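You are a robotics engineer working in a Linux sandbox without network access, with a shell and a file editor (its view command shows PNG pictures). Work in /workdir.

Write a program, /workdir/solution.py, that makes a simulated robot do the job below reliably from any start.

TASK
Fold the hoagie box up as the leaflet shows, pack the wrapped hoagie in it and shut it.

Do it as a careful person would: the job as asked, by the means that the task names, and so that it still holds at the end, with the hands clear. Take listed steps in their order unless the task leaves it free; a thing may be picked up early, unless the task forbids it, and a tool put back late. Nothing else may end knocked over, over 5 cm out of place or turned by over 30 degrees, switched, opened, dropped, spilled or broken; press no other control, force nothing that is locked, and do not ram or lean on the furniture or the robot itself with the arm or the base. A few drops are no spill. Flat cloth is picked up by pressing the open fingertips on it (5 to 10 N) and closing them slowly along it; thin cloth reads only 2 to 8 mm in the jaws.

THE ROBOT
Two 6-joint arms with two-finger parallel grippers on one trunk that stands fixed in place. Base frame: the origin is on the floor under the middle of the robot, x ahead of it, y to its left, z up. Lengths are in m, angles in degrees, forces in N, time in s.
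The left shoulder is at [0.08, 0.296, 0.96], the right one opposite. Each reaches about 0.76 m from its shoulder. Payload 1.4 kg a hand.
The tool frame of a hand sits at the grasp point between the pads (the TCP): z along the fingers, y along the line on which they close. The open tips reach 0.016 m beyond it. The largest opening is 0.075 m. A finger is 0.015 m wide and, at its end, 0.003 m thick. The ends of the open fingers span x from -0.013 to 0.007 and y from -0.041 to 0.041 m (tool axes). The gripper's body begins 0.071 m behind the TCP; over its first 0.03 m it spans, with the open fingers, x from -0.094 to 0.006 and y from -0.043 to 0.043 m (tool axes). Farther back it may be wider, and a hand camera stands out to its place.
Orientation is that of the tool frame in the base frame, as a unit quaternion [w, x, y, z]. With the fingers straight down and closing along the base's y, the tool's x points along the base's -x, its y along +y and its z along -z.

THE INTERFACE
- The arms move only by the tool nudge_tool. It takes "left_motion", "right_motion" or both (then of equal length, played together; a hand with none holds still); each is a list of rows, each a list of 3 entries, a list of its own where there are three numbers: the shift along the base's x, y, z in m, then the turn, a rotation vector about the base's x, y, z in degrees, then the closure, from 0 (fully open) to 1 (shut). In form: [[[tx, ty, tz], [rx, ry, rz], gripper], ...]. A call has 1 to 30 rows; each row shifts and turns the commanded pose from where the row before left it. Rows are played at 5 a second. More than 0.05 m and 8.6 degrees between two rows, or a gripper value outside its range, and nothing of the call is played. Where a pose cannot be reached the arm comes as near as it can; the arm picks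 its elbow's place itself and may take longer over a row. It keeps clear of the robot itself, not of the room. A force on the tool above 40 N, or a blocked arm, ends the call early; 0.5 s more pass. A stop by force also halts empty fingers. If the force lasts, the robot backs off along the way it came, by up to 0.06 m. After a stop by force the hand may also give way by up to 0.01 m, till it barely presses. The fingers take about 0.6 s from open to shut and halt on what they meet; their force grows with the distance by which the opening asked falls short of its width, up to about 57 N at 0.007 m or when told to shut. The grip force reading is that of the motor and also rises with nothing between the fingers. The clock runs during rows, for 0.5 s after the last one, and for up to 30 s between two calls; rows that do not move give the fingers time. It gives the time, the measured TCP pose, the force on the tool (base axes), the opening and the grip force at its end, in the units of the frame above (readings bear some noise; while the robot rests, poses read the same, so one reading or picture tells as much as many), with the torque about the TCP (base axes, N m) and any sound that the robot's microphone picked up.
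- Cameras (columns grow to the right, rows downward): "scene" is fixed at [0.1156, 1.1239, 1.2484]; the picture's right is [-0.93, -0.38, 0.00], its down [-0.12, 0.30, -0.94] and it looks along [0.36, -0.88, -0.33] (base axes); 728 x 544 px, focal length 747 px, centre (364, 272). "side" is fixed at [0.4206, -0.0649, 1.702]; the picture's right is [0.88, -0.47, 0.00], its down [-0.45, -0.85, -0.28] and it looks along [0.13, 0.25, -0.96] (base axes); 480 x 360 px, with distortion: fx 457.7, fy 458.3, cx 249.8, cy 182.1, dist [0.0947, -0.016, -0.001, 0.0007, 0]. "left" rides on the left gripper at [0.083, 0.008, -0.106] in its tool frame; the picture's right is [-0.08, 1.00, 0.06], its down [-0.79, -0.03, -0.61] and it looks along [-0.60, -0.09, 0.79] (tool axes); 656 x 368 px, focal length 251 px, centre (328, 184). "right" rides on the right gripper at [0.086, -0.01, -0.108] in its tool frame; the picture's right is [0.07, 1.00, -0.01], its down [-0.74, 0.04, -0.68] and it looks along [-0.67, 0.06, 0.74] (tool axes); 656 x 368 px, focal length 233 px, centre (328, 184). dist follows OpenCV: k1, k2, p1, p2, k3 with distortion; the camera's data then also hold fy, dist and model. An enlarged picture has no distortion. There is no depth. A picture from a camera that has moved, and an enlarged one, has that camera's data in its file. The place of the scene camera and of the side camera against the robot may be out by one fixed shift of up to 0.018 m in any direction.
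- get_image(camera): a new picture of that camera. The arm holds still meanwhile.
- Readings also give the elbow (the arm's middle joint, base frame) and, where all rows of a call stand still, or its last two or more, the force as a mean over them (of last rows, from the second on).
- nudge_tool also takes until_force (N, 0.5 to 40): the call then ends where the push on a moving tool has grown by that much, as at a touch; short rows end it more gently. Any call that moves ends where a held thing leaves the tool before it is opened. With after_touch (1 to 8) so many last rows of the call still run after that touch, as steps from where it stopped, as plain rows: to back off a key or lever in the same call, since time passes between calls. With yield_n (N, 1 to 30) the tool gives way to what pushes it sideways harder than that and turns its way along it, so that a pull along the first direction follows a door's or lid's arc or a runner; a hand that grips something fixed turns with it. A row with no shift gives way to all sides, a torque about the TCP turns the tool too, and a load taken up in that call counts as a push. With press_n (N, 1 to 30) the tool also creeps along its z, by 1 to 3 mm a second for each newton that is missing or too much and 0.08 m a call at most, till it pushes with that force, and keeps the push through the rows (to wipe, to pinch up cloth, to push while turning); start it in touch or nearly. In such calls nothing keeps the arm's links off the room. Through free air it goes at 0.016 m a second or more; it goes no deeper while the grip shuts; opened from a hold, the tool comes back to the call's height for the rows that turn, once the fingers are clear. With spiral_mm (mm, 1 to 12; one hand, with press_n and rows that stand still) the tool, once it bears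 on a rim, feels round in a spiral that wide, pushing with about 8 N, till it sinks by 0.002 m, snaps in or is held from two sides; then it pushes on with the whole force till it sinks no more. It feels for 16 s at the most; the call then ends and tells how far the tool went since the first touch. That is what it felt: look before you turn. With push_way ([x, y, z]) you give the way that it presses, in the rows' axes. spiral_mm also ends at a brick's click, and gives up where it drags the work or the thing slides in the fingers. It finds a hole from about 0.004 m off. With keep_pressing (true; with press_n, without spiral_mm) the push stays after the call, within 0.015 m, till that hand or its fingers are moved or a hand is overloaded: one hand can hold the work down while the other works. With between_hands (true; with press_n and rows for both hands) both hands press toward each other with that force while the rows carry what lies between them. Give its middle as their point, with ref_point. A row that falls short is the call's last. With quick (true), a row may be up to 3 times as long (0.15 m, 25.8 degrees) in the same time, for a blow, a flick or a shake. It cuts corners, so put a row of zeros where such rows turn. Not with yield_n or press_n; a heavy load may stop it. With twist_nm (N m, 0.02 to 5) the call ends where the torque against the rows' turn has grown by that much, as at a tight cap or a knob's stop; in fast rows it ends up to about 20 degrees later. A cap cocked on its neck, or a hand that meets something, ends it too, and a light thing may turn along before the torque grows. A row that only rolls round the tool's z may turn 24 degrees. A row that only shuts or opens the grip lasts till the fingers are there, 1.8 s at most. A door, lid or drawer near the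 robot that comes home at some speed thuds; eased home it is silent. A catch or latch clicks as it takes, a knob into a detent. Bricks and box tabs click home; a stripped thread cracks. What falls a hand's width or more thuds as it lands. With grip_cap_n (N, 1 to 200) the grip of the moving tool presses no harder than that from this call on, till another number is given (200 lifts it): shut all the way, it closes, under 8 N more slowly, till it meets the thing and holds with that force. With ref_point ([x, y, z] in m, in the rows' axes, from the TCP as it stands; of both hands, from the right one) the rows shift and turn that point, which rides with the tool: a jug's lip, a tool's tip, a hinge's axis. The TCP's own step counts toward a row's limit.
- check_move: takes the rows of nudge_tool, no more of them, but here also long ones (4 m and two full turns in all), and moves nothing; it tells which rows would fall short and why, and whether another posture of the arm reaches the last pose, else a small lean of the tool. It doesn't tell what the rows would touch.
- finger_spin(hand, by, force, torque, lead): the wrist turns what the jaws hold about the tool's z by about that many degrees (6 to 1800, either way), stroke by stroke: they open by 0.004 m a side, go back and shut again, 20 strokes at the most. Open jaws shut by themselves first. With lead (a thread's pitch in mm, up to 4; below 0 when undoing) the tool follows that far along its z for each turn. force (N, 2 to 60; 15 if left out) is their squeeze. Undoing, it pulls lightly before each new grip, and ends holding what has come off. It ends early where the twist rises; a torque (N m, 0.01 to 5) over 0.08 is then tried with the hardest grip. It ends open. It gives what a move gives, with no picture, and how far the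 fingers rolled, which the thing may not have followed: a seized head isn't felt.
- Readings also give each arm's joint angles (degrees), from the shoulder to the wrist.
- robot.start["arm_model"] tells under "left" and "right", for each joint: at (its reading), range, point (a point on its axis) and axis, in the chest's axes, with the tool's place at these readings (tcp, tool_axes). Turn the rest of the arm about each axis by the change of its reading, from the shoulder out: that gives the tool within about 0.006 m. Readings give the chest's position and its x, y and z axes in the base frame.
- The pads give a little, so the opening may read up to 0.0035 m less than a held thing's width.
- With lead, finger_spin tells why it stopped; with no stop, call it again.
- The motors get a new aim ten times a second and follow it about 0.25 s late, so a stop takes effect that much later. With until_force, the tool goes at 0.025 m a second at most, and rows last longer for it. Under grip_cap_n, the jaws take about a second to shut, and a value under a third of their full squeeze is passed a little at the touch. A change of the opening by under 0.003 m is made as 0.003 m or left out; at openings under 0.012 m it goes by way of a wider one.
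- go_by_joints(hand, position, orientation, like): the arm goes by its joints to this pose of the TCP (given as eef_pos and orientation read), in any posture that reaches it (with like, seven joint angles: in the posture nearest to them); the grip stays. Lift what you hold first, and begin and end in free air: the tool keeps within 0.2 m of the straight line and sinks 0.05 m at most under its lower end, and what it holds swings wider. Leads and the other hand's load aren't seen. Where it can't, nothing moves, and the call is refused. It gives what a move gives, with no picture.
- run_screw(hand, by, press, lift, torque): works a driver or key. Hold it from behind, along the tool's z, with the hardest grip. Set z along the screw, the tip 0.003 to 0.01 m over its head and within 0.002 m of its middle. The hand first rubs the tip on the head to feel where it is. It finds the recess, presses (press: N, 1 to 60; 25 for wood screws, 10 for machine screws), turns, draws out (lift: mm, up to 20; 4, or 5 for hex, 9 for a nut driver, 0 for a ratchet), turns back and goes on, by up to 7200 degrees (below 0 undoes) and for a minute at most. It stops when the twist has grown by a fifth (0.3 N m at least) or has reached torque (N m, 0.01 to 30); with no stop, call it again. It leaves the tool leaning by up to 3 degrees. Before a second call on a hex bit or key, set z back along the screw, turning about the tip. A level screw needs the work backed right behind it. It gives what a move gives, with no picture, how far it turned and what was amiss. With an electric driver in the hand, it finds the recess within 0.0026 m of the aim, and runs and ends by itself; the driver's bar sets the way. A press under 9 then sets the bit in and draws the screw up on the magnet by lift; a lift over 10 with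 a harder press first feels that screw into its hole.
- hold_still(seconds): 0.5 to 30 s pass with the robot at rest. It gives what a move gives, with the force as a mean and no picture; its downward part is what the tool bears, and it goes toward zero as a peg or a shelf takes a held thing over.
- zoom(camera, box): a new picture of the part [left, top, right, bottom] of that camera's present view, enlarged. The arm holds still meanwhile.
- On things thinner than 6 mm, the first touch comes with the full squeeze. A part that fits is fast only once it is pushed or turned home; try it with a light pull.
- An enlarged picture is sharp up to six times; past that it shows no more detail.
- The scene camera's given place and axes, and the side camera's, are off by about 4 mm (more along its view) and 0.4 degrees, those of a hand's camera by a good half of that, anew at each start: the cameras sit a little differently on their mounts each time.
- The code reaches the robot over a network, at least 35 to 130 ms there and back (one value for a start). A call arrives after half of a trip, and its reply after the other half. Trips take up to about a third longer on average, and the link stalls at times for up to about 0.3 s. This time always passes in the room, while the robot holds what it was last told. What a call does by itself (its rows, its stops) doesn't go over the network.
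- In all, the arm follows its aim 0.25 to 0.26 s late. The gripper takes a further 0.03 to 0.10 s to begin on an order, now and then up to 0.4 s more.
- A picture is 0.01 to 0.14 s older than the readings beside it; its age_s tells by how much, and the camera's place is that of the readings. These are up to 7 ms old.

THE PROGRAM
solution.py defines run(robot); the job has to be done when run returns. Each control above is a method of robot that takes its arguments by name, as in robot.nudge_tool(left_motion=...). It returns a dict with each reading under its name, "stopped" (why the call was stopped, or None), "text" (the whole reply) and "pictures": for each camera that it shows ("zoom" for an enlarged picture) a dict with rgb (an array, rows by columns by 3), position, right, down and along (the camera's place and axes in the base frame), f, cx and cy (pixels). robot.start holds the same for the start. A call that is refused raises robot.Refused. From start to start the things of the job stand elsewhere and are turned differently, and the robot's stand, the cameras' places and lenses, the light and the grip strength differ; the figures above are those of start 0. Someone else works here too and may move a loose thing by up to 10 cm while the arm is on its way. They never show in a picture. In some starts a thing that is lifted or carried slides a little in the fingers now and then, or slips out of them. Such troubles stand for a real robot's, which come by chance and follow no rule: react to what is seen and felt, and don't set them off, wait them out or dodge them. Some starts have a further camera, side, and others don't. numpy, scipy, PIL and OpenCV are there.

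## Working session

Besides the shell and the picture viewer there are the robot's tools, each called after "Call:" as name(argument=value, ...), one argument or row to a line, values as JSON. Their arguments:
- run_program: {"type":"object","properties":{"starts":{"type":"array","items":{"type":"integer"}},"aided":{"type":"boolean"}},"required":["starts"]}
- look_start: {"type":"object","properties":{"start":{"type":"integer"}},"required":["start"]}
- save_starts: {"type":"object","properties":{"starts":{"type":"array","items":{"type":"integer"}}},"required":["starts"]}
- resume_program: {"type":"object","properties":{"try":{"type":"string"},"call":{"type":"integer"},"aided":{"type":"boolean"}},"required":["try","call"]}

Start 0 reads:
t: 0.0
left_eef_pos: [0.3455, 0.2395, 0.9504]
left_orientation: [-0.001, -0.001, 1.0, 0.003]
left_contact_force: [0.3, 1.1, -1.2]
left_moment: [-0.01, 0.0, 0.03]
left_opening: 0.0749
left_gripper_force: 0.0
left_joint angles: [10.5, 14.3, 0.0, 95.2, 70.7, 90.2, 10.6]
left_elbow: [0.1438, 0.284, 1.2161]
right_eef_pos: [0.3057, -0.1258, 0.9509]
right_orientation: [-0.01, -0.002, 1.0, -0.004]
right_contact_force: [0.9, -0.1, -0.5]
right_moment: [0.02, 0.03, 0.0]
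right_opening: 0.0749
right_gripper_force: 0.0
right_joint angles: [30.9, 15.8, 0.0, 93.4, 72.0, 89.8, 30.7]
right_elbow: [0.1392, -0.253, 1.214]
chest position: [0.0, 0.0, 0.9599]
chest axes: [[1.0, 0.0001, 0.0], [-0.0001, 1.0, 0.0], [0.0, 0.0, 1.0]]
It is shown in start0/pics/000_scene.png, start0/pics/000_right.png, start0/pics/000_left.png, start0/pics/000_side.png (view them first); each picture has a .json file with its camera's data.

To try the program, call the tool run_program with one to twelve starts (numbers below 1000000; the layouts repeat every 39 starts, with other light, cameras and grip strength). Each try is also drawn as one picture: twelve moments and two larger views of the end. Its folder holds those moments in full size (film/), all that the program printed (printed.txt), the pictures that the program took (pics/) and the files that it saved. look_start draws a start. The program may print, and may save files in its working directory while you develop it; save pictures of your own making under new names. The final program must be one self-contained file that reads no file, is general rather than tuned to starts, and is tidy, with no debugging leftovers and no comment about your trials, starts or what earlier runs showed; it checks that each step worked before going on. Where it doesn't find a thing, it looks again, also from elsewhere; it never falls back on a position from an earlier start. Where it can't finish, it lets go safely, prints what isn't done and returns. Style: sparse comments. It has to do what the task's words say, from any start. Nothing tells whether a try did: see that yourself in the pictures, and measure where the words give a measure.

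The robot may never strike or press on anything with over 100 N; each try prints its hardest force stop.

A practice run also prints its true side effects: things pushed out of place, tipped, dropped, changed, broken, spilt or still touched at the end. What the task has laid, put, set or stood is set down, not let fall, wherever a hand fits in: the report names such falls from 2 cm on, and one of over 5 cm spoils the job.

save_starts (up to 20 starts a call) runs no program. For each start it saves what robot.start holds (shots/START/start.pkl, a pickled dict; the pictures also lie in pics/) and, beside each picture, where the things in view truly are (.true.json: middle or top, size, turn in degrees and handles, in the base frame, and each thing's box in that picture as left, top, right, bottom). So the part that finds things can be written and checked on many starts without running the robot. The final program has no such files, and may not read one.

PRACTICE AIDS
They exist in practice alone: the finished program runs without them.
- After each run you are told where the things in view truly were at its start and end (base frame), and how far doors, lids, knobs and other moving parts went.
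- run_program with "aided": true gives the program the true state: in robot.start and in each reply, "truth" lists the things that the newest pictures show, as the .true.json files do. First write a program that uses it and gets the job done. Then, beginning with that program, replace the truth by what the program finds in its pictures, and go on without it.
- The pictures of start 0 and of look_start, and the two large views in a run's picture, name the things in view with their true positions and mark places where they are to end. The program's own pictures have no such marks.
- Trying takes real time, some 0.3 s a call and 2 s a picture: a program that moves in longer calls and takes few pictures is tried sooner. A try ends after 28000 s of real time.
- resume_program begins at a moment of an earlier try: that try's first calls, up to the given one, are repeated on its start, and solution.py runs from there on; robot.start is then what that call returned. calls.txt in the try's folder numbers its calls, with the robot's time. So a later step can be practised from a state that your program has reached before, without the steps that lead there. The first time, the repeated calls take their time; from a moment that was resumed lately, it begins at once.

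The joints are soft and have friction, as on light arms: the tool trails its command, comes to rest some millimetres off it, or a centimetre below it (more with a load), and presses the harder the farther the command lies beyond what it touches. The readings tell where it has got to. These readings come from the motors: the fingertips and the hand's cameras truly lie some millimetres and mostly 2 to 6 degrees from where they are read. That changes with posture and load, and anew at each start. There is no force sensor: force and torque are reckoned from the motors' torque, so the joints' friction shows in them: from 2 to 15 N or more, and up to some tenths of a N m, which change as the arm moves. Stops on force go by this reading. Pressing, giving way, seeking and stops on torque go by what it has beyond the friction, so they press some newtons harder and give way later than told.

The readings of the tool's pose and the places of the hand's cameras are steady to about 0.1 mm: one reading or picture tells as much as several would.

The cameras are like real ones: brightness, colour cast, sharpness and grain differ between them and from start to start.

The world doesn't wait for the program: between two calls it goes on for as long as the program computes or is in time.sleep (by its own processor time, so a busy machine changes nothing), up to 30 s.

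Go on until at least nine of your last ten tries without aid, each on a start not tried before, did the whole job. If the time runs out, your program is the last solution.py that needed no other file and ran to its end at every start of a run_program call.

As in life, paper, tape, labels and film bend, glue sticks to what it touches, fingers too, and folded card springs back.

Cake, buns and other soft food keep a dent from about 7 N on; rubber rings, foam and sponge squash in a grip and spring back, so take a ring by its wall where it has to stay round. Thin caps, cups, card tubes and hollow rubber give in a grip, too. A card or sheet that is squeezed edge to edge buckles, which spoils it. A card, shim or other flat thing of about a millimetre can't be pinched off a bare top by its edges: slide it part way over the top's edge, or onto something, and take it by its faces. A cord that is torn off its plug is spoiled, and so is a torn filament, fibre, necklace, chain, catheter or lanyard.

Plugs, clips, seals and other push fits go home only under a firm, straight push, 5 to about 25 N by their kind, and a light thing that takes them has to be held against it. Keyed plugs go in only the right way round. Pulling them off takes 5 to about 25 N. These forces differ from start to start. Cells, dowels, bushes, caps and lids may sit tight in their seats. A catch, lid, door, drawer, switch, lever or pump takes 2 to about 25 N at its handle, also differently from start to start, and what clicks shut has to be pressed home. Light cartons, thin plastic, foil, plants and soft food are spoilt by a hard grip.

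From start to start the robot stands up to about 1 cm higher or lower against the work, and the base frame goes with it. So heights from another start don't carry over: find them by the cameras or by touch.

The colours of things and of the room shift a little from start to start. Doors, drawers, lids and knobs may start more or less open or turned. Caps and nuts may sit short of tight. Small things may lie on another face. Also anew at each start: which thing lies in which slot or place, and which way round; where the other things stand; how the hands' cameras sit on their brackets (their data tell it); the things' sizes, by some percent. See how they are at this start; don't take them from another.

```bash
cd /workdir; ls -laR . | head -60; nproc; free -g; python3 -c "import numpy, scipy, cv2, PIL; print(numpy.__version__, scipy.__version__, cv2.__version__, PIL.__version__)"; python3 --version
```

```text
.:
total 16
drwxr-xr-x  4 agent agent 4096 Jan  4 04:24 .
drwxr-xr-x 22 root  root  4096 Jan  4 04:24 ..
drwxr-xr-x  2 agent agent 4096 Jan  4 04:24 pics
drwxr-xr-x  3 agent agent 4096 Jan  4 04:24 start0

./pics:
total 8
drwxr-xr-x 2 agent agent 4096 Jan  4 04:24 .
drwxr-xr-x 4 agent agent 4096 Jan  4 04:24 ..

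./start0:
total 12
drwxr-xr-x 3 agent agent 4096 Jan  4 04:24 .
drwxr-xr-x 4 agent agent 4096 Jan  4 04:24 ..
drwxr-xr-x 2 agent agent 4096 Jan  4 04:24 pics

./start0/pics:
total 1556
drwxr-xr-x 2 agent agent   4096 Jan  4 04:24 .
drwxr-xr-x 3 agent agent   4096 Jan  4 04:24 ..
-rw-r--r-- 1 agent agent    198 Jan  1  1970 000_left.json
-rw-r--r-- 1 agent agent 309961 Jan  1  1970 000_left.png
-rw-r--r-- 1 agent agent    196 Jan  1  1970 000_right.json
-rw-r--r-- 1 agent agent 341708 Jan  1  1970 000_right.png
-rw-r--r-- 1 agent agent    196 Jan  1  1970 000_scene.json
-rw-r--r-- 1 agent agent 633465 Jan  1  1970 000_scene.png
-rw-r--r-- 1 agent agent    275 Jan  1  1970 000_side.json
-rw-r--r-- 1 agent agent 277113 Jan  1  1970 000_side.png
2
               total        used        free      shared  buff/cache   available
Mem:               3           0           3           0           0           3
Swap:              0           0           0
2.3.5 1.16.1 4.12.0 12.3.0
Python 3.13.15
```

View /workdir/start0/pics/000_scene.png

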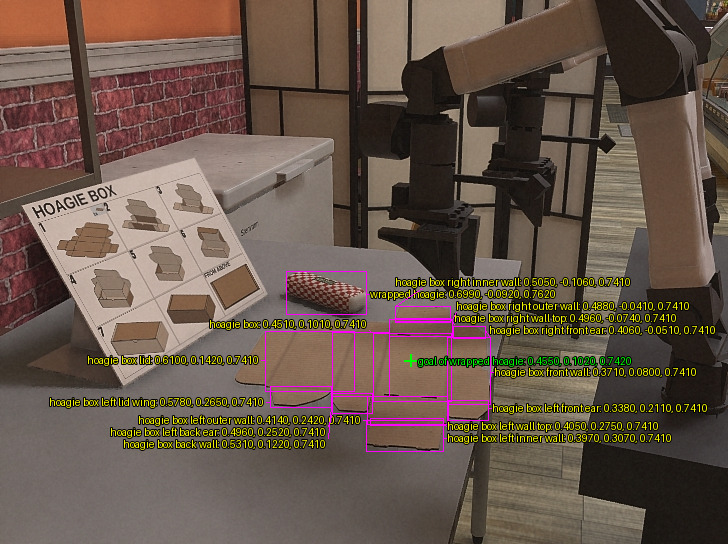

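View /workdir/start0/pics/000_right.png

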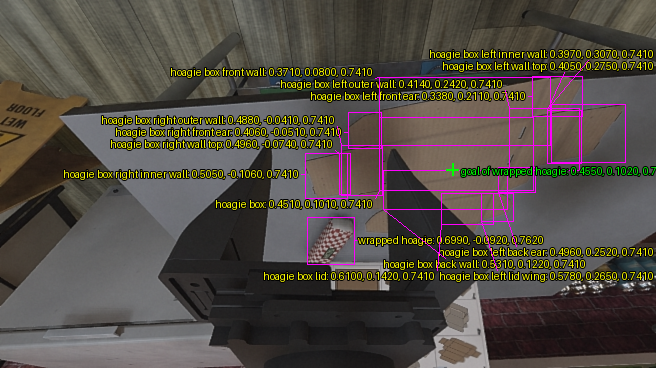

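View /workdir/start0/pics/000_left.png

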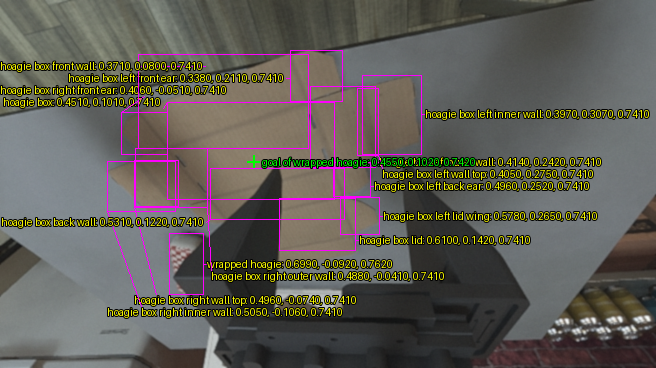

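View /workdir/start0/pics/000_side.png

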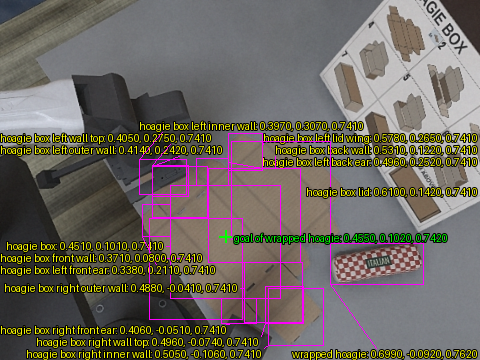

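Call:
save_starts(
  starts=[0,1,2,3,4,5,6,7,8,9,10,11,12,13,14,15,16,17,18,19],
)

```text
shots/0: start.pkl, pics/000_scene.true.json, pics/000_right.true.json, pics/000_left.true.json, pics/000_side.true.json
shots/1: start.pkl, pics/000_scene.true.json, pics/000_right.true.json, pics/000_left.true.json, pics/000_side.true.json
shots/2: start.pkl, pics/000_scene.true.json, pics/000_right.true.json, pics/000_left.true.json, pics/000_side.true.json
shots/3: start.pkl, pics/000_scene.true.json, pics/000_right.true.json, pics/000_left.true.json, pics/000_side.true.json
shots/4: start.pkl, pics/000_scene.true.json, pics/000_right.true.json, pics/000_left.true.json, pics/000_side.true.json
shots/5: start.pkl, pics/000_scene.true.json, pics/000_right.true.json, pics/000_left.true.json, pics/000_side.true.json
shots/6: start.pkl, pics/000_scene.true.json, pics/000_right.true.json, pics/000_left.true.json, pics/000_side.true.json
shots/7: start.pkl, pics/000_scene.true.json, pics/000_right.true.json, pics/000_left.true.json, pics/000_side.true.json
shots/8: start.pkl, pics/000_scene.true.json, pics/000_right.true.json, pics/000_left.true.json, pics/000_side.true.json
shots/9: start.pkl, pics/000_scene.true.json, pics/000_right.true.json, pics/000_left.true.json, pics/000_side.true.json
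shots/10: start.pkl, pics/000_scene.true.json, pics/000_right.true.json, pics/000_left.true.json, pics/000_side.true.json
shots/11: start.pkl, pics/000_scene.true.json, pics/000_right.true.json, pics/000_left.true.json, pics/000_side.true.json
shots/12: start.pkl, pics/000_scene.true.json, pics/000_right.true.json, pics/000_left.true.json, pics/000_side.true.json
shots/13: start.pkl, pics/000_scene.true.json, pics/000_right.true.json, pics/000_left.true.json, pics/000_side.true.json
shots/14: start.pkl, pics/000_scene.true.json, pics/000_right.true.json, pics/000_left.true.json, pics/000_side.true.json
shots/15: start.pkl, pics/000_scene.true.json, pics/000_right.true.json, pics/000_left.true.json, pics/000_side.true.json
shots/16: start.pkl, pics/000_scene.true.json, pics/000_right.true.json, pics/000_left.true.json, pics/000_side.true.json
shots/17: start.pkl, pics/000_scene.true.json, pics/000_right.true.json, pics/000_left.true.json, pics/000_side.true.json
shots/18: start.pkl, pics/000_scene.true.json, pics/000_right.true.json, pics/000_left.true.json, pics/000_side.true.json
shots/19: start.pkl, pics/000_scene.true.json, pics/000_right.true.json, pics/000_left.true.json, pics/000_side.true.json
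```

```bash
cd /workdir; cat start0/pics/*.json; ls shots shots/0 shots/0/pics
```

```text
{"position": [0.262, 0.2468, 1.0573], "right": [0.0808, 0.9953, -0.054], "down": [0.7941, -0.0316, 0.6069], "along": [0.6024, -0.0919, -0.7929], "f": 251.4, "cx": 328.0, "cy": 184.0, "age_s": 0.037}{"position": [0.2212, -0.1364, 1.0593], "right": [-0.0713, 0.9974, 0.0072], "down": [0.7479, 0.0487, 0.662], "along": [0.66, 0.0526, -0.7494], "f": 232.8, "cx": 328.0, "cy": 184.0, "age_s": 0.033}{"position": [0.1156, 1.1239, 1.2484], "right": [-0.9262, -0.377, 0.0], "down": [-0.1237, 0.3038, -0.9447], "along": [0.3562, -0.875, -0.328], "f": 747.3, "cx": 364.0, "cy": 272.0, "age_s": 0.095}{"position": [0.4206, -0.0649, 1.702], "right": [0.8813, -0.4726, 0.0], "down": [-0.4536, -0.8459, -0.2805], "along": [0.1326, 0.2472, -0.9598], "f": 457.7, "cx": 249.8, "cy": 182.1, "fy": 458.3, "dist": [0.0947, -0.016, -0.001, 0.0007, 0], "model": "radial", "age_s": 0.092}shots:
0
1
10
11
12
13
14
15
16
17
18
19
2
3
4
5
6
7
8
9

shots/0:
pics
start.pkl

shots/0/pics:
000_left.json
000_left.png
000_left.true.json
000_right.json
000_right.png
000_right.true.json
000_scene.json
000_scene.png
000_scene.true.json
000_side.json
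000_side.png
000_side.true.json
```

```bash
cd /workdir; cat shots/0/pics/000_scene.true.json | python3 -c "
import json,sys
d=json.load(sys.stdin)
print(type(d))
for x in (d if isinstance(d,list) else d.items()): print(x)
"; python3 -c "
import pickle
d=pickle.load(open('shots/0/start.pkl','rb'))
for k,v in d.items():
    if k=='pictures':
        for c,p in v.items(): print(c,{a:(b if a!='rgb' else b.shape) for a,b in p.items()})
    else: print(k,':',v)
"
```

```text
<class 'dict'>
('time_s', 0.0)
('things', [{'name': 'hoagie box', 'centre': [0.451, 0.101, 0.741], 'size': [0.231, 0.105, 0.003], 'yaw': -75.0, 'tilt': 0, 'foot_top_z': [0.739, 0.742], 'box': [373, 333, 451, 401]}, {'name': 'wrapped hoagie', 'centre': [0.699, -0.092, 0.762], 'size': [0.18, 0.055, 0.045], 'yaw': -18.0, 'tilt': 0, 'foot_top_z': [0.739, 0.784], 'box': [286, 271, 366, 314]}, {'name': 'hoagie box inside', 'top': [0.455, 0.102, 0.742], 'size': [0.187, 0.078], 'yaw': -75.0}, {'name': 'hoagie box left front ear', 'centre': [0.338, 0.211, 0.741], 'handles': [[0.337, 0.229, 0.741]], 'moves': 'turns', 'axis': [0.97, 0.25, 0.0], 'pivot': [0.341, 0.188, 0.741], 'now': -0.0, 'shut_open': [90.0, 0.0], 'box': [448, 400, 488, 420]}, {'name': 'hoagie box left outer wall', 'centre': [0.414, 0.242, 0.741], 'moves': 'turns', 'axis': [0.97, 0.25, 0.0], 'pivot': [0.422, 0.213, 0.741], 'now': -0.0, 'shut_open': [90.0, 0.0], 'box': [367, 396, 447, 424]}, {'name': 'hoagie box left wall top', 'centre': [0.405, 0.275, 0.741], 'moves': 'turns', 'axis': [0.97, 0.25, 0.0], 'pivot': [0.406, 0.272, 0.741], 'now': 0.0, 'shut_open': [90.0, 0.0], 'box': [370, 418, 443, 425]}, {'name': 'hoagie box left inner wall', 'centre': [0.397, 0.307, 0.741], 'handles': [[0.391, 0.329, 0.741]], 'moves': 'turns', 'axis': [0.97, 0.25, 0.0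], 'pivot': [0.404, 0.278, 0.741], 'now': 0.0, 'shut_open': [90.0, 0.0], 'box': [366, 420, 443, 451]}, {'name': 'hoagie box right front ear', 'centre': [0.406, -0.051, 0.741], 'handles': [[0.414, -0.067, 0.741]], 'moves': 'turns', 'axis': [-0.97, -0.25, 0.0], 'pivot': [0.398, -0.029, 0.741], 'now': -0.0, 'shut_open': [90.0, 0.0], 'box': [453, 326, 485, 338]}, {'name': 'hoagie box left back ear', 'centre': [0.496, 0.252, 0.741], 'handles': [[0.487, 0.268, 0.741]], 'moves': 'turns', 'axis': [0.97, 0.25, 0.0], 'pivot': [0.503, 0.231, 0.741], 'now': 0.0, 'shut_open': [90.0, 0.0], 'box': [332, 393, 372, 413]}, {'name': 'hoagie box front wall', 'centre': [0.371, 0.08, 0.741], 'moves': 'turns', 'axis': [-0.25, 0.97, 0.0], 'pivot': [0.4, 0.087, 0.741], 'now': -0.0, 'shut_open': [90.0, 0.0], 'box': [447, 337, 490, 404]}, {'name': 'hoagie box right wall top', 'centre': [0.496, -0.074, 0.741], 'moves': 'turns', 'axis': [-0.97, -0.25, 0.0], 'pivot': [0.495, -0.07, 0.741], 'now': 0.0, 'shut_open': [90.0, 0.0], 'box': [395, 318, 450, 322]}, {'name': 'hoagie box right outer wall', 'centre': [0.488, -0.041, 0.741], 'moves': 'turns', 'axis': [-0.97, -0.25, 0.0], 'pivot': [0.48, -0.011, 0.741], 'now': 0.0, 'shut_open': [90.0, 0.0], 'box': [389, 319, 452, 336]}, {'name': 'hoagie box right inner wall', 'centre': [0.505, -0.106, 0.741], 'handles': [[0.51, -0.128, 0.741]], 'moves': 'turns', 'axis': [-0.97, -0.25, 0.0], 'pivot': [0.497, -0.077, 0.741], 'now': 0.0, 'shut_open': [90.0, 0.0], 'box': [395, 306, 450, 321]}, {'name': 'hoagie box back wall', 'centre': [0.531, 0.122, 0.741], 'moves': 'turns', 'axis': [0.25, -0.97, 0.0], 'pivot': [0.502, 0.114, 0.741], 'now': -0.0, 'shut_open': [90.0, 0.0], 'box': [332, 332, 389, 396]}, {'name': 'hoagie box left lid wing', 'centre': [0.578, 0.265, 0.741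], 'handles': [[0.583, 0.288, 0.741]], 'moves': 'turns', 'axis': [0.97, 0.25, 0.0], 'pivot': [0.582, 0.243, 0.741], 'now': 0.0, 'shut_open': [90.0, 0.0], 'box': [270, 386, 331, 407]}, {'name': 'hoagie box lid', 'centre': [0.61, 0.142, 0.741], 'moves': 'turns', 'axis': [0.25, -0.97, 0.0], 'pivot': [0.561, 0.129, 0.741], 'now': -0.0, 'shut_open': [90.0, 0.0], 'box': [265, 331, 354, 391]}])
stopped : None
text : t: 0.0
left_eef_pos: [0.3455, 0.2395, 0.9504]
left_orientation: [-0.001, -0.001, 1.0, 0.003]
left_contact_force: [0.3, 1.1, -1.2]
left_moment: [-0.01, 0.0, 0.03]
left_opening: 0.0749
left_gripper_force: 0.0
left_joint angles: [10.5, 14.3, 0.0, 95.2, 70.7, 90.2, 10.6]
left_elbow: [0.1438, 0.284, 1.2161]
right_eef_pos: [0.3057, -0.1258, 0.9509]
right_orientation: [-0.01, -0.002, 1.0, -0.004]
right_contact_force: [0.9, -0.1, -0.5]
right_moment: [0.02, 0.03, 0.0]
right_opening: 0.0749
right_gripper_force: 0.0
right_joint angles: [30.9, 15.8, 0.0, 93.4, 72.0, 89.8, 30.7]
right_elbow: [0.1392, -0.253, 1.214]
chest position: [0.0, 0.0, 0.9599]
chest axes: [[1.0, 0.0001, 0.0], [-0.0001, 1.0, 0.0], [0.0, 0.0, 1.0]]
t : 0.0
left_eef_pos : [0.3455, 0.2395, 0.9504]
left_orientation : [-0.001, -0.001, 1.0, 0.003]
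left_contact_force : [0.3, 1.1, -1.2]
left_moment : [-0.01, 0.0, 0.03]
left_opening : 0.0749
left_gripper_force : 0.0
left_joint angles : [10.5, 14.3, 0.0, 95.2, 70.7, 90.2, 10.6]
left_elbow : [0.1438, 0.284, 1.2161]
right_eef_pos : [0.3057, -0.1258, 0.9509]
right_orientation : [-0.01, -0.002, 1.0, -0.004]
right_contact_force : [0.9, -0.1, -0.5]
right_moment : [0.02, 0.03, 0.0]
right_opening : 0.0749
right_gripper_force : 0.0
right_joint angles : [30.9, 15.8, 0.0, 93.4, 72.0, 89.8, 30.7]
right_elbow : [0.1392, -0.253, 1.214]
chest position : [0.0, 0.0, 0.9599]
chest axes : [[1.0, 0.0001, 0.0], [-0.0001, 1.0, 0.0], [0.0, 0.0, 1.0]]
scene {'position': array([0.1156, 1.1239, 1.2484]), 'right': array([-0.9262, -0.377 ,  0.    ]), 'down': array([-0.1237,  0.3038, -0.9447]), 'along': array([ 0.3562, -0.875 , -0.328 ]), 'f': 747.3, 'cx': 364.0, 'cy': 272.0, 'age_s': 0.095, 'rgb': (544, 728, 3)}
right {'position': array([ 0.2212, -0.1364,  1.0593]), 'right': array([-0.0713,  0.9974,  0.0072]), 'down': array([0.7479, 0.0487, 0.662 ]), 'along': array([ 0.66  ,  0.0526, -0.7494]), 'f': 232.8, 'cx': 328.0, 'cy': 184.0, 'age_s': 0.033, 'rgb': (368, 656, 3)}
left {'position': array([0.262 , 0.2468, 1.0573]), 'right': array([ 0.0808,  0.9953, -0.054 ]), 'down': array([ 0.7941, -0.0316,  0.6069]), 'along': array([ 0.6024, -0.0919, -0.7929]), 'f': 251.4, 'cx': 328.0, 'cy': 184.0, 'age_s': 0.037, 'rgb': (368, 656, 3)}
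side {'position': array([ 0.4206, -0.0649,  1.702 ]), 'right': array([ 0.8813, -0.4726,  0.    ]), 'down': array([-0.4536, -0.8459, -0.2805]), 'along': array([ 0.1326,  0.2472, -0.9598]), 'f': 457.7, 'cx': 249.8, 'cy': 182.1, 'fy': 458.3, 'dist': array([ 0.0947, -0.016 , -0.001 ,  0.0007,  0.    ]), 'model': 'radial', 'age_s': 0.092, 'rgb': (360, 480, 3)}
arm_model : {'left': {'at': [10.53, 14.25, 0.0, 95.24, 70.69, 90.24, 10.58], 'range': [[-148.0, 173.0], [-88.0, 118.0], [0.0, 0.0], [2.0, 175.0], [-88.0, 88.0], [2.0, 178.0], [-118.0, 118.0]], 'point': [[0.06, 0.3, -0.0409], [0.0797, 0.2963, 0.0], [0.0797, 0.2963, 0.0], [0.1436, 0.2844, 0.2559], [0.3903, 0.2386, 0.2307], [0.4289, 0.2314, 0.1566], [0.39, 0.2388, 0.1214]], 'axis': [[0.0, 0.0, -1.0], [0.1827, 0.9832, 0.0], [0.0, 0.0, 0.0], [0.1827, 0.9832, 0.0], [0.1827, 0.9832, 0.0], [0.9832, -0.1827, -0.0031], [0.0023, -0.0047, 1.0]], 'slides': [False, False, False, False, False, False, False], 'tcp': [0.3457, 0.2394, -0.0095], 'tool_axes': [[-1.0, -0.0009, 0.0023], [-0.0009, 1.0, 0.0047], [-0.0023, 0.0047, -1.0]]}, 'right': {'at': [30.93, 15.78, 0.0, 93.37, 72.04, 89.8, 30.74], 'range': [[-148.0, 173.0], [-88.0, 118.0], [0.0, 0.0], [2.0, 175.0], [-88.0, 88.0], [2.0, 178.0], [-118.0, 118.0]], 'point': [[0.06, -0.3, -0.0409], [0.0771, -0.2897, 0.0], [0.0771, -0.2897, 0.0], [0.1387, -0.2528, 0.254], [0.3541, -0.1237, 0.2304], [0.3867, -0.1042, 0.1556], [0.3521, -0.1248, 0.1211]], 'axis': [[0.0, 0.0, 1.0], [-0.5141, 0.8578, 0.0], [0.0, 0.0, 0.0], [-0.5141, 0.8578, 0.0], [-0.5141, 0.8578, 0.0], [-0.8576, -0.5139, 0.0207], [-0.0196, -0.0077, -0.9998]], 'slides': [False, False, False, False, False, False, False], 'tcp': [0.3056, -0.1259, -0.009], 'tool_axes': [[-0.9998, -0.0033, 0.0196], [-0.0034, 1.0, -0.0076], [-0.0196, -0.0077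, -0.9998]]}}
```

View /workdir/shots/0/pics/000_scene.png

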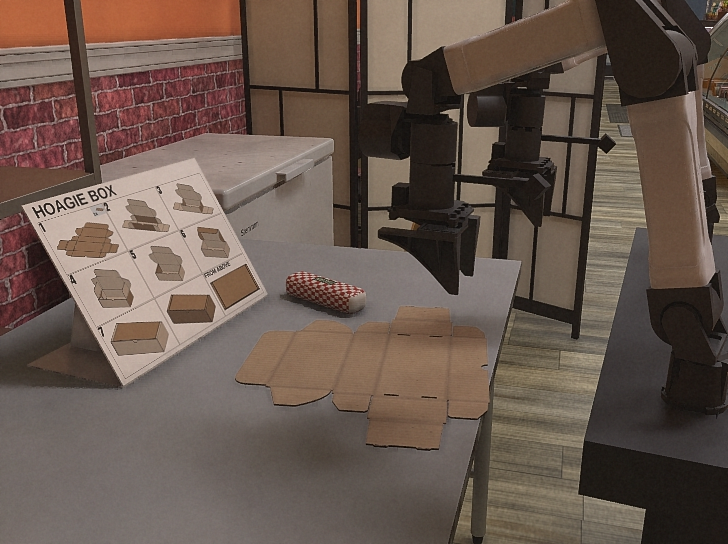

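Call:
save_starts(
  starts=[20,21,22,23,24,25,26,27,28,29,30,31,32,33,34,35,36,37,38],
)

```text
shots/20: start.pkl, pics/000_scene.true.json, pics/000_right.true.json, pics/000_left.true.json, pics/000_side.true.json
shots/21: start.pkl, pics/000_scene.true.json, pics/000_right.true.json, pics/000_left.true.json, pics/000_side.true.json
shots/22: start.pkl, pics/000_scene.true.json, pics/000_right.true.json, pics/000_left.true.json, pics/000_side.true.json
shots/23: start.pkl, pics/000_scene.true.json, pics/000_right.true.json, pics/000_left.true.json, pics/000_side.true.json
shots/24: start.pkl, pics/000_scene.true.json, pics/000_right.true.json, pics/000_left.true.json, pics/000_side.true.json
shots/25: start.pkl, pics/000_scene.true.json, pics/000_right.true.json, pics/000_left.true.json, pics/000_side.true.json
shots/26: start.pkl, pics/000_scene.true.json, pics/000_right.true.json, pics/000_left.true.json, pics/000_side.true.json
shots/27: start.pkl, pics/000_scene.true.json, pics/000_right.true.json, pics/000_left.true.json, pics/000_side.true.json
shots/28: start.pkl, pics/000_scene.true.json, pics/000_right.true.json, pics/000_left.true.json, pics/000_side.true.json
shots/29: start.pkl, pics/000_scene.true.json, pics/000_right.true.json, pics/000_left.true.json, pics/000_side.true.json
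shots/30: start.pkl, pics/000_scene.true.json, pics/000_right.true.json, pics/000_left.true.json, pics/000_side.true.json
shots/31: start.pkl, pics/000_scene.true.json, pics/000_right.true.json, pics/000_left.true.json, pics/000_side.true.json
shots/32: start.pkl, pics/000_scene.true.json, pics/000_right.true.json, pics/000_left.true.json, pics/000_side.true.json
shots/33: start.pkl, pics/000_scene.true.json, pics/000_right.true.json, pics/000_left.true.json, pics/000_side.true.json
shots/34: start.pkl, pics/000_scene.true.json, pics/000_right.true.json, pics/000_left.true.json, pics/000_side.true.json
shots/35: start.pkl, pics/000_scene.true.json, pics/000_right.true.json, pics/000_left.true.json, pics/000_side.true.json
shots/36: start.pkl, pics/000_scene.true.json, pics/000_right.true.json, pics/000_left.true.json, pics/000_side.true.json
shots/37: start.pkl, pics/000_scene.true.json, pics/000_right.true.json, pics/000_left.true.json, pics/000_side.true.json
shots/38: start.pkl, pics/000_scene.true.json, pics/000_right.true.json, pics/000_left.true.json, pics/000_side.true.json
```

```bash
cd /workdir; mkdir -p dev view; cat > dev/mont.py <<'E'
import sys,cv2,numpy as np
def mont(files,out,cols=3,w=600,labels=None):
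    ims=[]
    for i,f in enumerate(files):
        im=cv2.imread(f) if isinstance(f,str) else f
        if im is None: im=np.zeros((300,400,3),np.uint8)
        im=cv2.resize(im,(w,int(im.shape[0]*w/im.shape[1])),interpolation=cv2.INTER_AREA if w<im.shape[1] else cv2.INTER_CUBIC)
        lab=labels[i] if labels else (f[-28:] if isinstance(f,str) else str(i))
        cv2.putText(im,lab,(4,14),0,0.45,(0,255,255),1)
        ims.append(im)
    h=max(i.shape[0] for i in ims)
    ims=[np.pad(i,((0,h-i.shape[0]),(0,0),(0,0))) for i in ims]
    while len(ims)%cols: ims.append(np.zeros_like(ims[0]))
    cv2.imwrite(out,np.vstack([np.hstack(ims[i:i+cols]) for i in range(0,len(ims),cols)]))
if __name__=='__main__':
    mont(sys.argv[4:],sys.argv[1],int(sys.argv[2]),int(sys.argv[3]))
E
python3 dev/mont.py view/m.png 4 480 $(for i in 1 2 3 4 5 6 7 8 9 10 11 12; do echo shots/$i/pics/000_scene.png; done)
```

```text
(no output)
```

View /workdir/view/m.png

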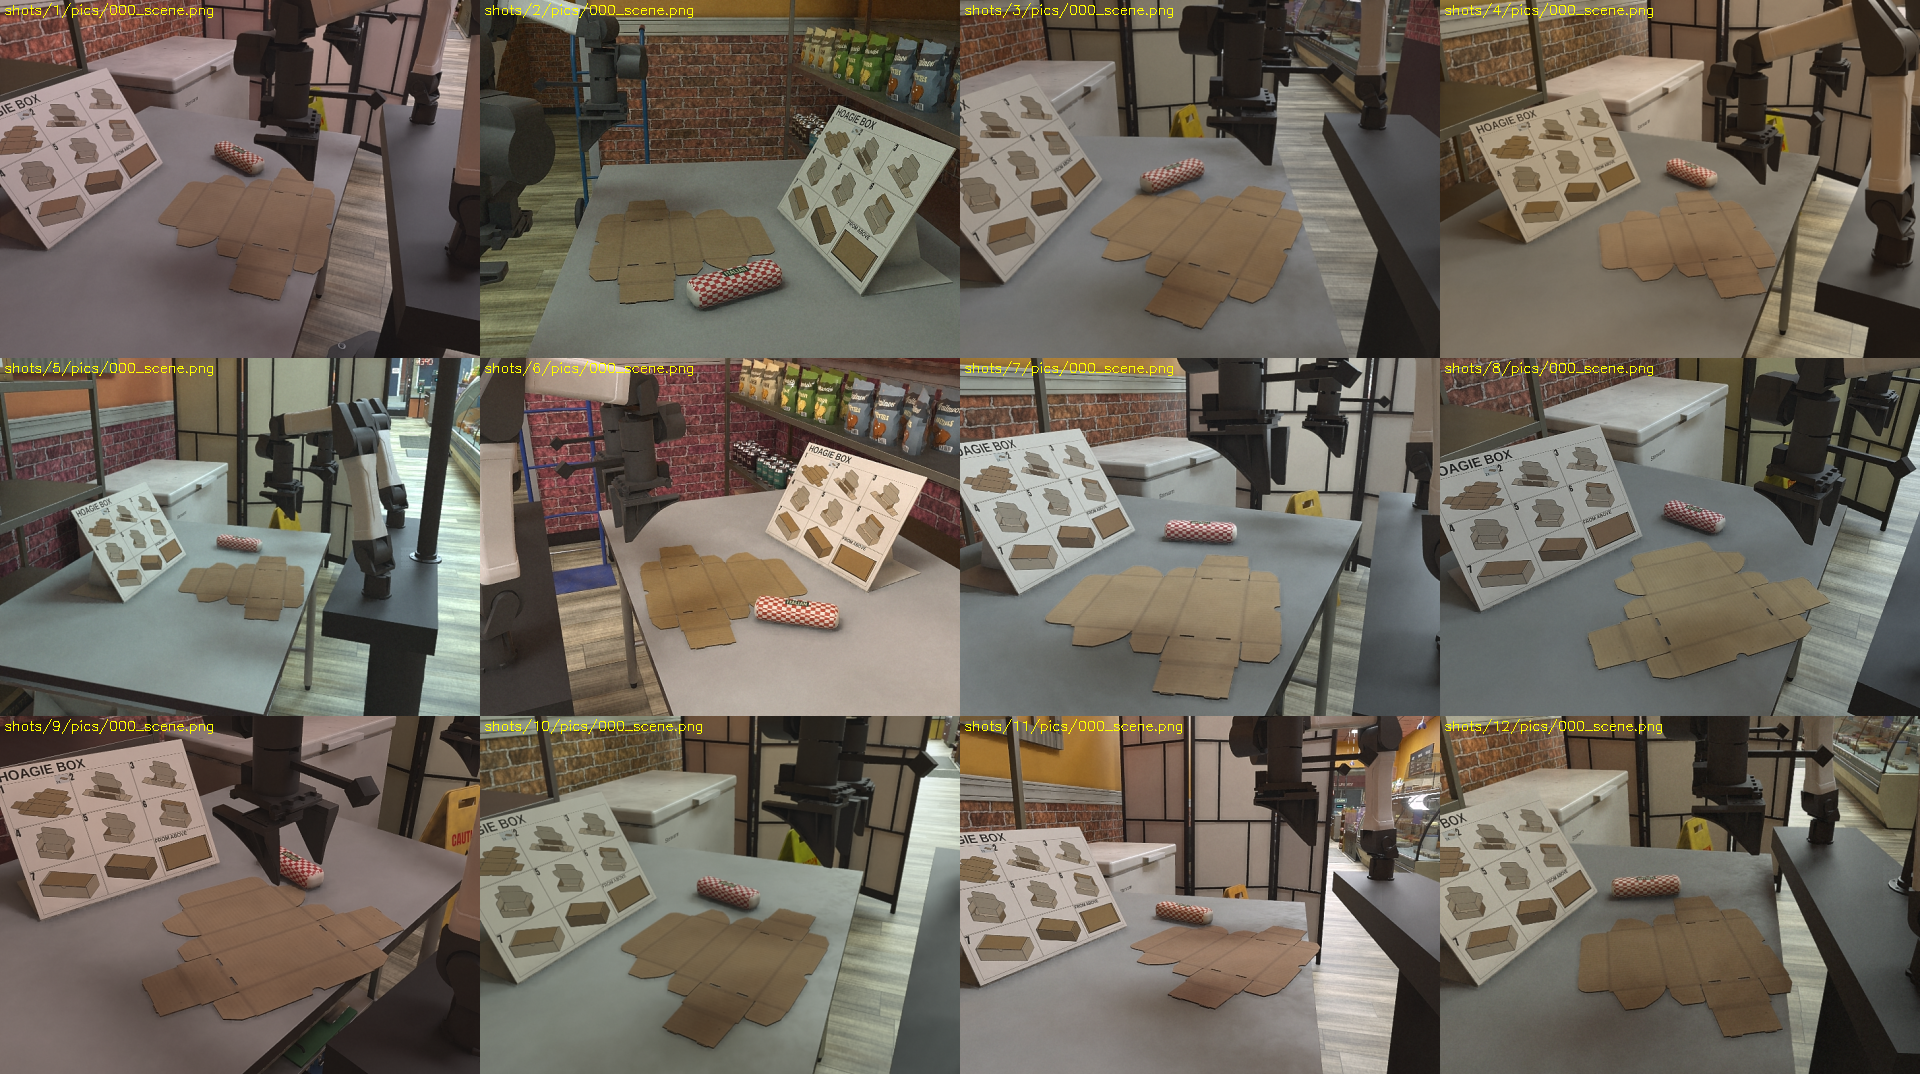

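```bash
cd /workdir; cat > dev/stats.py <<'E'
import json,glob,pickle,numpy as np
def things(s):
    T={}
    for f in glob.glob(f'shots/{s}/pics/*.true.json'):
        for t in json.load(open(f))['things']: T.setdefault(t['name'],t)
    return T
if __name__=='__main__':
  names=set()
  for s in range(39):
    T=things(s); names|=set(T)
    d=pickle.load(open(f'shots/{s}/start.pkl','rb'))
    b=T['hoagie box'];h=T['wrapped hoagie']
    print(s,b['centre'],b['size'],b['yaw'],'|',h['centre'],h['size'],h['yaw'],'|',T['hoagie box inside']['size'],'side' in d['pictures'],np.round(d['pictures']['scene']['position'],2),d['pictures']['scene']['f'],d['pictures']['scene']['rgb'].shape[:2], d['pictures']['left']['rgb'].shape[:2],d['pictures']['left']['f'])
  print(names)
  T=things(7)
  for k,v in T.items(): print(v)
E
python3 dev/stats.py
cat > solution.py <<'E'
def run(robot):
    robot.zoom(camera="scene", box=[0,60,340,310])
    robot.zoom(camera="scene", box=[0,90,120,180])
    robot.zoom(camera="scene", box=[90,70,230,175])
    robot.zoom(camera="scene", box=[190,60,320,160])
    robot.zoom(camera="scene", box=[20,160,150,260])
    robot.zoom(camera="scene", box=[120,140,250,240])
    robot.zoom(camera="scene", box=[210,120,340,220])
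    robot.zoom(camera="scene", box=[40,220,170,320])
    robot.zoom(camera="scene", box=[140,190,340,320])
    robot.zoom(camera="scene", box=[200,220,620,480])
E
```

```text
0 [0.451, 0.101, 0.741] [0.231, 0.105, 0.003] -75.0 | [0.699, -0.092, 0.762] [0.18, 0.055, 0.045] -18.0 | [0.187, 0.078] True [0.12 1.12 1.25] 747.3 (544, 728) (368, 656) 251.4
1 [0.384, 0.119, 0.741] [0.231, 0.105, 0.003] -91.0 | [0.555, -0.118, 0.762] [0.18, 0.055, 0.045] -33.0 | [0.187, 0.078] True [0.28 0.83 1.25] 580.6 (544, 728) (368, 656) 230.0
2 [0.476, 0.092, 0.746] [0.231, 0.105, 0.003] -89.0 | [0.637, -0.142, 0.767] [0.18, 0.055, 0.045] 20.0 | [0.187, 0.078] True [ 0.51 -0.91  1.22] 747.3 (544, 728) (368, 656) 243.3
3 [0.407, 0.117, 0.746] [0.231, 0.105, 0.003] -108.0 | [0.565, -0.128, 0.767] [0.18, 0.055, 0.045] 49.0 | [0.187, 0.078] True [0.38 0.81 1.17] 633.5 (544, 728) (368, 656) 252.2
4 [0.457, 0.195, 0.747] [0.231, 0.105, 0.003] -52.0 | [0.648, -0.074, 0.768] [0.18, 0.055, 0.045] -18.0 | [0.187, 0.078] True [0.05 1.15 1.34] 747.3 (544, 728) (368, 656) 242.2
5 [0.408, 0.059, 0.733] [0.231, 0.105, 0.003] -77.0 | [0.61, -0.22, 0.754] [0.18, 0.055, 0.045] -4.0 | [0.187, 0.078] True [-0.02  1.43  1.35] 747.3 (544, 728) (368, 656) 237.3
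6 [0.473, 0.012, 0.733] [0.231, 0.105, 0.003] -97.0 | [0.642, -0.208, 0.754] [0.18, 0.055, 0.045] -35.0 | [0.187, 0.078] True [ 0.16 -0.99  1.32] 747.3 (544, 728) (368, 656) 261.2
7 [0.407, 0.092, 0.744] [0.231, 0.105, 0.003] -76.0 | [0.566, -0.234, 0.765] [0.18, 0.055, 0.045] 12.0 | [0.187, 0.078] True [0.16 0.74 1.09] 675.2 (544, 728) (368, 656) 229.9
8 [0.441, 0.307, 0.736] [0.231, 0.105, 0.003] -125.0 | [0.677, 0.005, 0.757] [0.18, 0.055, 0.045] -2.0 | [0.187, 0.078] True [0.15 0.88 1.3 ] 643.5 (544, 728) (368, 656) 249.0
9 [0.408, 0.237, 0.737] [0.231, 0.105, 0.003] -105.0 | [0.598, 0.008, 0.758] [0.18, 0.055, 0.045] -7.0 | [0.187, 0.078] True [-0.04  0.74  1.26] 730.7 (544, 728) (368, 656) 209.4
10 [0.439, 0.093, 0.732] [0.231, 0.105, 0.003] -92.0 | [0.616, -0.139, 0.753] [0.18, 0.055, 0.045] -10.0 | [0.187, 0.078] True [0.16 0.76 1.19] 649.3 (544, 728) (368, 656) 217.2
11 [0.4, 0.027, 0.732] [0.231, 0.105, 0.003] -113.0 | [0.602, -0.233, 0.753] [0.18, 0.055, 0.045] -24.0 | [0.187, 0.078] True [0.39 0.84 1.03] 597.8 (544, 728) (368, 656) 250.3
12 [0.344, 0.046, 0.736] [0.231, 0.105, 0.003] -77.0 | [0.515, -0.209, 0.757] [0.18, 0.055, 0.045] 11.0 | [0.187, 0.078] True [0.38 0.77 1.2 ] 629.6 (544, 728) (368, 656) 235.1
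13 [0.394, 0.208, 0.744] [0.231, 0.105, 0.003] -96.0 | [0.634, -0.041, 0.765] [0.18, 0.055, 0.045] 8.0 | [0.187, 0.078] True [0.12 0.87 1.19] 613.6 (544, 728) (368, 656) 215.3
14 [0.399, 0.145, 0.746] [0.231, 0.105, 0.003] -78.0 | [0.574, -0.094, 0.767] [0.18, 0.055, 0.045] 10.0 | [0.187, 0.078] True [-0.02  0.67  1.23] 657.7 (544, 728) (368, 656) 220.0
15 [0.48, 0.209, 0.745] [0.231, 0.105, 0.003] -72.0 | [0.723, -0.004, 0.766] [0.18, 0.055, 0.045] -5.0 | [0.187, 0.078] True [0.28 0.96 1.1 ] 655.9 (544, 728) (368, 656) 242.5
16 [0.368, 0.145, 0.738] [0.231, 0.105, 0.003] -83.0 | [0.571, -0.091, 0.759] [0.18, 0.055, 0.045] -8.0 | [0.187, 0.078] True [-0.1   0.61  1.21] 645.8 (544, 728) (368, 656) 247.5
17 [0.452, 0.068, 0.746] [0.231, 0.105, 0.003] -99.0 | [0.529, -0.231, 0.767] [0.18, 0.055, 0.045] -20.0 | [0.187, 0.078] True [0.03 0.61 1.19] 701.9 (544, 728) (368, 656) 228.0
18 [0.434, 0.173, 0.748] [0.231, 0.105, 0.003] -81.0 | [0.689, -0.021, 0.769] [0.18, 0.055, 0.045] 2.0 | [0.187, 0.078] True [ 0.21 -0.55  1.11] 676.7 (544, 728) (368, 656) 249.7
19 [0.368, 0.121, 0.745] [0.231, 0.105, 0.003] -70.0 | [0.613, -0.093, 0.766] [0.18, 0.055, 0.045] 7.0 | [0.187, 0.078] True [ 0.11 -0.61  1.1 ] 747.3 (544, 728) (368, 656) 222.6
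20 [0.459, 0.083, 0.743] [0.231, 0.105, 0.003] -98.0 | [0.659, -0.16, 0.764] [0.18, 0.055, 0.045] 31.0 | [0.187, 0.078] True [0.08 0.71 1.05] 657.7 (544, 728) (368, 656) 229.7
21 [0.353, 0.072, 0.736] [0.231, 0.105, 0.003] -82.0 | [0.535, -0.188, 0.757] [0.18, 0.055, 0.045] -20.0 | [0.187, 0.078] True [ 0.07 -0.92  1.16] 747.3 (544, 728) (368, 656) 253.3
22 [0.462, 0.051, 0.75] [0.231, 0.105, 0.003] -89.0 | [0.68, -0.133, 0.771] [0.18, 0.055, 0.045] 28.0 | [0.187, 0.078] True [0.26 1.21 1.1 ] 747.3 (544, 728) (368, 656) 255.6
23 [0.388, 0.136, 0.747] [0.231, 0.105, 0.003] -71.0 | [0.651, -0.11, 0.768] [0.18, 0.055, 0.045] -40.0 | [0.187, 0.078] True [ 0.48 -0.86  1.21] 747.3 (544, 728) (368, 656) 258.8
24 [0.432, 0.239, 0.739] [0.231, 0.105, 0.003] -97.0 | [0.584, -0.005, 0.76] [0.18, 0.055, 0.045] -1.0 | [0.187, 0.078] True [0.02 0.8  1.12] 726.8 (544, 728) (368, 656) 209.6
25 [0.437, 0.144, 0.737] [0.231, 0.105, 0.003] -91.0 | [0.618, -0.092, 0.758] [0.18, 0.055, 0.045] -17.0 | [0.187, 0.078] True [-0.08  1.06  1.19] 747.3 (544, 728) (368, 656) 232.4
26 [0.451, 0.248, 0.742] [0.231, 0.105, 0.003] -75.0 | [0.669, 0.035, 0.763] [0.18, 0.055, 0.045] 28.0 | [0.187, 0.078] True [-0.26  1.05  1.21] 747.3 (544, 728) (368, 656) 249.1
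27 [0.378, 0.136, 0.747] [0.231, 0.105, 0.003] -104.0 | [0.544, -0.124, 0.768] [0.18, 0.055, 0.045] -41.0 | [0.187, 0.078] True [0.18 1.13 1.31] 747.3 (544, 728) (368, 656) 230.1
28 [0.434, 0.094, 0.75] [0.231, 0.105, 0.003] -89.0 | [0.617, -0.135, 0.771] [0.18, 0.055, 0.045] 13.0 | [0.187, 0.078] True [0.26 0.82 1.15] 657.9 (544, 728) (368, 656) 245.2
29 [0.304, 0.204, 0.745] [0.231, 0.105, 0.003] -89.0 | [0.553, -0.054, 0.766] [0.18, 0.055, 0.045] 15.0 | [0.187, 0.078] True [0.16 0.85 1.17] 602.4 (544, 728) (368, 656) 234.0
30 [0.409, 0.04, 0.739] [0.231, 0.105, 0.003] -99.0 | [0.602, -0.192, 0.76] [0.18, 0.055, 0.045] -12.0 | [0.187, 0.078] True [ 0.07 -0.59  1.22] 747.3 (544, 728) (368, 656) 212.9
31 [0.375, 0.257, 0.739] [0.231, 0.105, 0.003] -104.0 | [0.568, 0.033, 0.76] [0.18, 0.055, 0.045] 15.0 | [0.187, 0.078] True [0.08 0.82 1.27] 661.0 (544, 728) (368, 656) 253.5
32 [0.395, 0.12, 0.741] [0.231, 0.105, 0.003] -100.0 | [0.595, -0.178, 0.762] [0.18, 0.055, 0.045] -37.0 | [0.187, 0.078] True [0.45 0.85 1.11] 564.6 (544, 728) (368, 656) 213.6
33 [0.361, 0.151, 0.749] [0.231, 0.105, 0.003] -100.0 | [0.555, -0.097, 0.77] [0.18, 0.055, 0.045] -27.0 | [0.187, 0.078] True [0.06 0.73 1.2 ] 667.6 (544, 728) (368, 656) 217.0
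34 [0.405, 0.213, 0.749] [0.231, 0.105, 0.003] -111.0 | [0.611, -0.11, 0.77] [0.18, 0.055, 0.045] -11.0 | [0.187, 0.078] True [0.21 0.82 1.28] 649.6 (544, 728) (368, 656) 221.0
35 [0.494, 0.232, 0.733] [0.231, 0.105, 0.003] -87.0 | [0.702, -0.079, 0.754] [0.18, 0.055, 0.045] -12.0 | [0.187, 0.078] True [0.57 0.97 1.23] 624.5 (544, 728) (368, 656) 216.3
36 [0.405, 0.178, 0.738] [0.231, 0.105, 0.003] -107.0 | [0.609, -0.048, 0.759] [0.18, 0.055, 0.045] 33.0 | [0.187, 0.078] True [0.24 0.82 1.19] 610.0 (544, 728) (368, 656) 230.4
37 [0.402, 0.176, 0.746] [0.231, 0.105, 0.003] -111.0 | [0.575, -0.094, 0.767] [0.18, 0.055, 0.045] 4.0 | [0.187, 0.078] True [-0.11  0.63  1.16] 677.3 (544, 728) (368, 656) 251.3
38 [0.337, 0.125, 0.749] [0.231, 0.105, 0.003] -107.0 | [0.497, -0.157, 0.77] [0.18, 0.055, 0.045] -9.0 | [0.187, 0.078] True [0.14 0.77 1.28] 660.3 (544, 728) (368, 656) 206.6
{'hoagie box lid', 'hoagie box tuck flap', 'hoagie box right outer wall', 'hoagie box inside', 'hoagie box left back ear', 'hoagie box right inner wall', 'hoagie box left outer wall', 'hoagie box back wall', 'hoagie box right wall top', 'hoagie box right back ear', 'hoagie box', 'hoagie box left wall top', 'hoagie box right lid wing', 'hoagie box left lid wing', 'hoagie box left front ear', 'hoagie box right front ear', 'wrapped hoagie', 'hoagie box left inner wall', 'hoagie box front wall'}
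{'name': 'hoagie box', 'centre': [0.407, 0.092, 0.744], 'size': [0.231, 0.105, 0.003], 'yaw': -76.0, 'tilt': 0, 'foot_top_z': [0.742, 0.745], 'box': [163, 114, 258, 217]}
{'name': 'wrapped hoagie', 'centre': [0.566, -0.234, 0.765], 'size': [0.18, 0.055, 0.045], 'yaw': 12.0, 'tilt': 0, 'foot_top_z': [0.742, 0.787], 'box': [296, 239, 378, 306]}
{'name': 'hoagie box inside', 'top': [0.41, 0.093, 0.745], 'size': [0.187, 0.078], 'yaw': -76.0}
{'name': 'hoagie box left front ear', 'centre': [0.296, 0.204, 0.744], 'handles': [[0.295, 0.222, 0.744]], 'moves': 'turns', 'axis': [0.97, 0.23, 0.0], 'pivot': [0.299, 0.182, 0.744], 'now': -0.0, 'shut_open': [90.0, 0.0], 'box': [136, 124, 162, 152]}
{'name': 'hoagie box left outer wall', 'centre': [0.372, 0.234, 0.744], 'moves': 'turns', 'axis': [0.97, 0.23, 0.0], 'pivot': [0.38, 0.204, 0.744], 'now': -0.0, 'shut_open': [90.0, 0.0], 'box': [148, 94, 201, 138]}
{'name': 'hoagie box front wall', 'centre': [0.326, 0.072, 0.744], 'moves': 'turns', 'axis': [-0.23, 0.97, 0.0], 'pivot': [0.356, 0.08, 0.744], 'now': -0.0, 'shut_open': [90.0, 0.0], 'box': [140, 138, 218, 232]}
{'name': 'hoagie box left wall top', 'centre': [0.364, 0.267, 0.744], 'moves': 'turns', 'axis': [0.97, 0.23, 0.0], 'pivot': [0.365, 0.264, 0.744], 'now': 0.0, 'shut_open': [90.0, 0.0], 'box': [148, 94, 186, 117]}
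{'name': 'hoagie box left inner wall', 'centre': [0.357, 0.3, 0.744], 'handles': [[0.351, 0.321, 0.744]], 'moves': 'turns', 'axis': [0.97, 0.23, 0.0], 'pivot': [0.364, 0.27, 0.744], 'now': 0.0, 'shut_open': [90.0, 0.0], 'box': [143, 92, 184, 115]}
{'name': 'hoagie box left back ear', 'centre': [0.454, 0.243, 0.744], 'handles': [[0.446, 0.259, 0.744]], 'moves': 'turns', 'axis': [0.97, 0.23, 0.0], 'pivot': [0.462, 0.221, 0.744], 'now': 0.0, 'shut_open': [90.0, 0.0], 'box': [192, 91, 222, 114]}
{'name': 'hoagie box back wall', 'centre': [0.487, 0.111, 0.744], 'moves': 'turns', 'axis': [0.23, -0.97, 0.0], 'pivot': [0.458, 0.104, 0.744], 'now': -0.0, 'shut_open': [90.0, 0.0], 'box': [201, 102, 279, 190]}
{'name': 'hoagie box right front ear', 'centre': [0.359, -0.059, 0.744], 'handles': [[0.367, -0.075, 0.744]], 'moves': 'turns', 'axis': [-0.97, -0.23, 0.0], 'pivot': [0.351, -0.037, 0.744], 'now': -0.0, 'shut_open': [90.0, 0.0], 'box': [195, 216, 228, 245]}
{'name': 'hoagie box left lid wing', 'centre': [0.537, 0.254, 0.744], 'handles': [[0.542, 0.277, 0.744]], 'moves': 'turns', 'axis': [0.97, 0.23, 0.0], 'pivot': [0.54, 0.232, 0.744], 'now': 0.0, 'shut_open': [90.0, 0.0], 'box': [224, 73, 257, 104]}
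{'name': 'hoagie box right outer wall', 'centre': [0.441, -0.051, 0.744], 'moves': 'turns', 'axis': [-0.97, -0.23, 0.0], 'pivot': [0.434, -0.021, 0.744], 'now': 0.0, 'shut_open': [90.0, 0.0], 'box': [219, 191, 275, 240]}
{'name': 'hoagie box lid', 'centre': [0.567, 0.13, 0.744], 'moves': 'turns', 'axis': [0.23, -0.97, 0.0], 'pivot': [0.517, 0.118, 0.744], 'now': -0.0, 'shut_open': [90.0, 0.0], 'box': [225, 83, 313, 172]}
{'name': 'hoagie box right back ear', 'centre': [0.518, -0.021, 0.744], 'handles': [[0.518, -0.039, 0.744]], 'moves': 'turns', 'axis': [-0.97, -0.23, 0.0], 'pivot': [0.514, 0.002, 0.744], 'now': 0.0, 'shut_open': [90.0, 0.0], 'box': [258, 176, 286, 205]}
{'name': 'hoagie box right wall top', 'centre': [0.449, -0.084, 0.744], 'moves': 'turns', 'axis': [-0.97, -0.23, 0.0], 'pivot': [0.448, -0.08, 0.744], 'now': 0.0, 'shut_open': [90.0, 0.0], 'box': [235, 214, 275, 241]}
```

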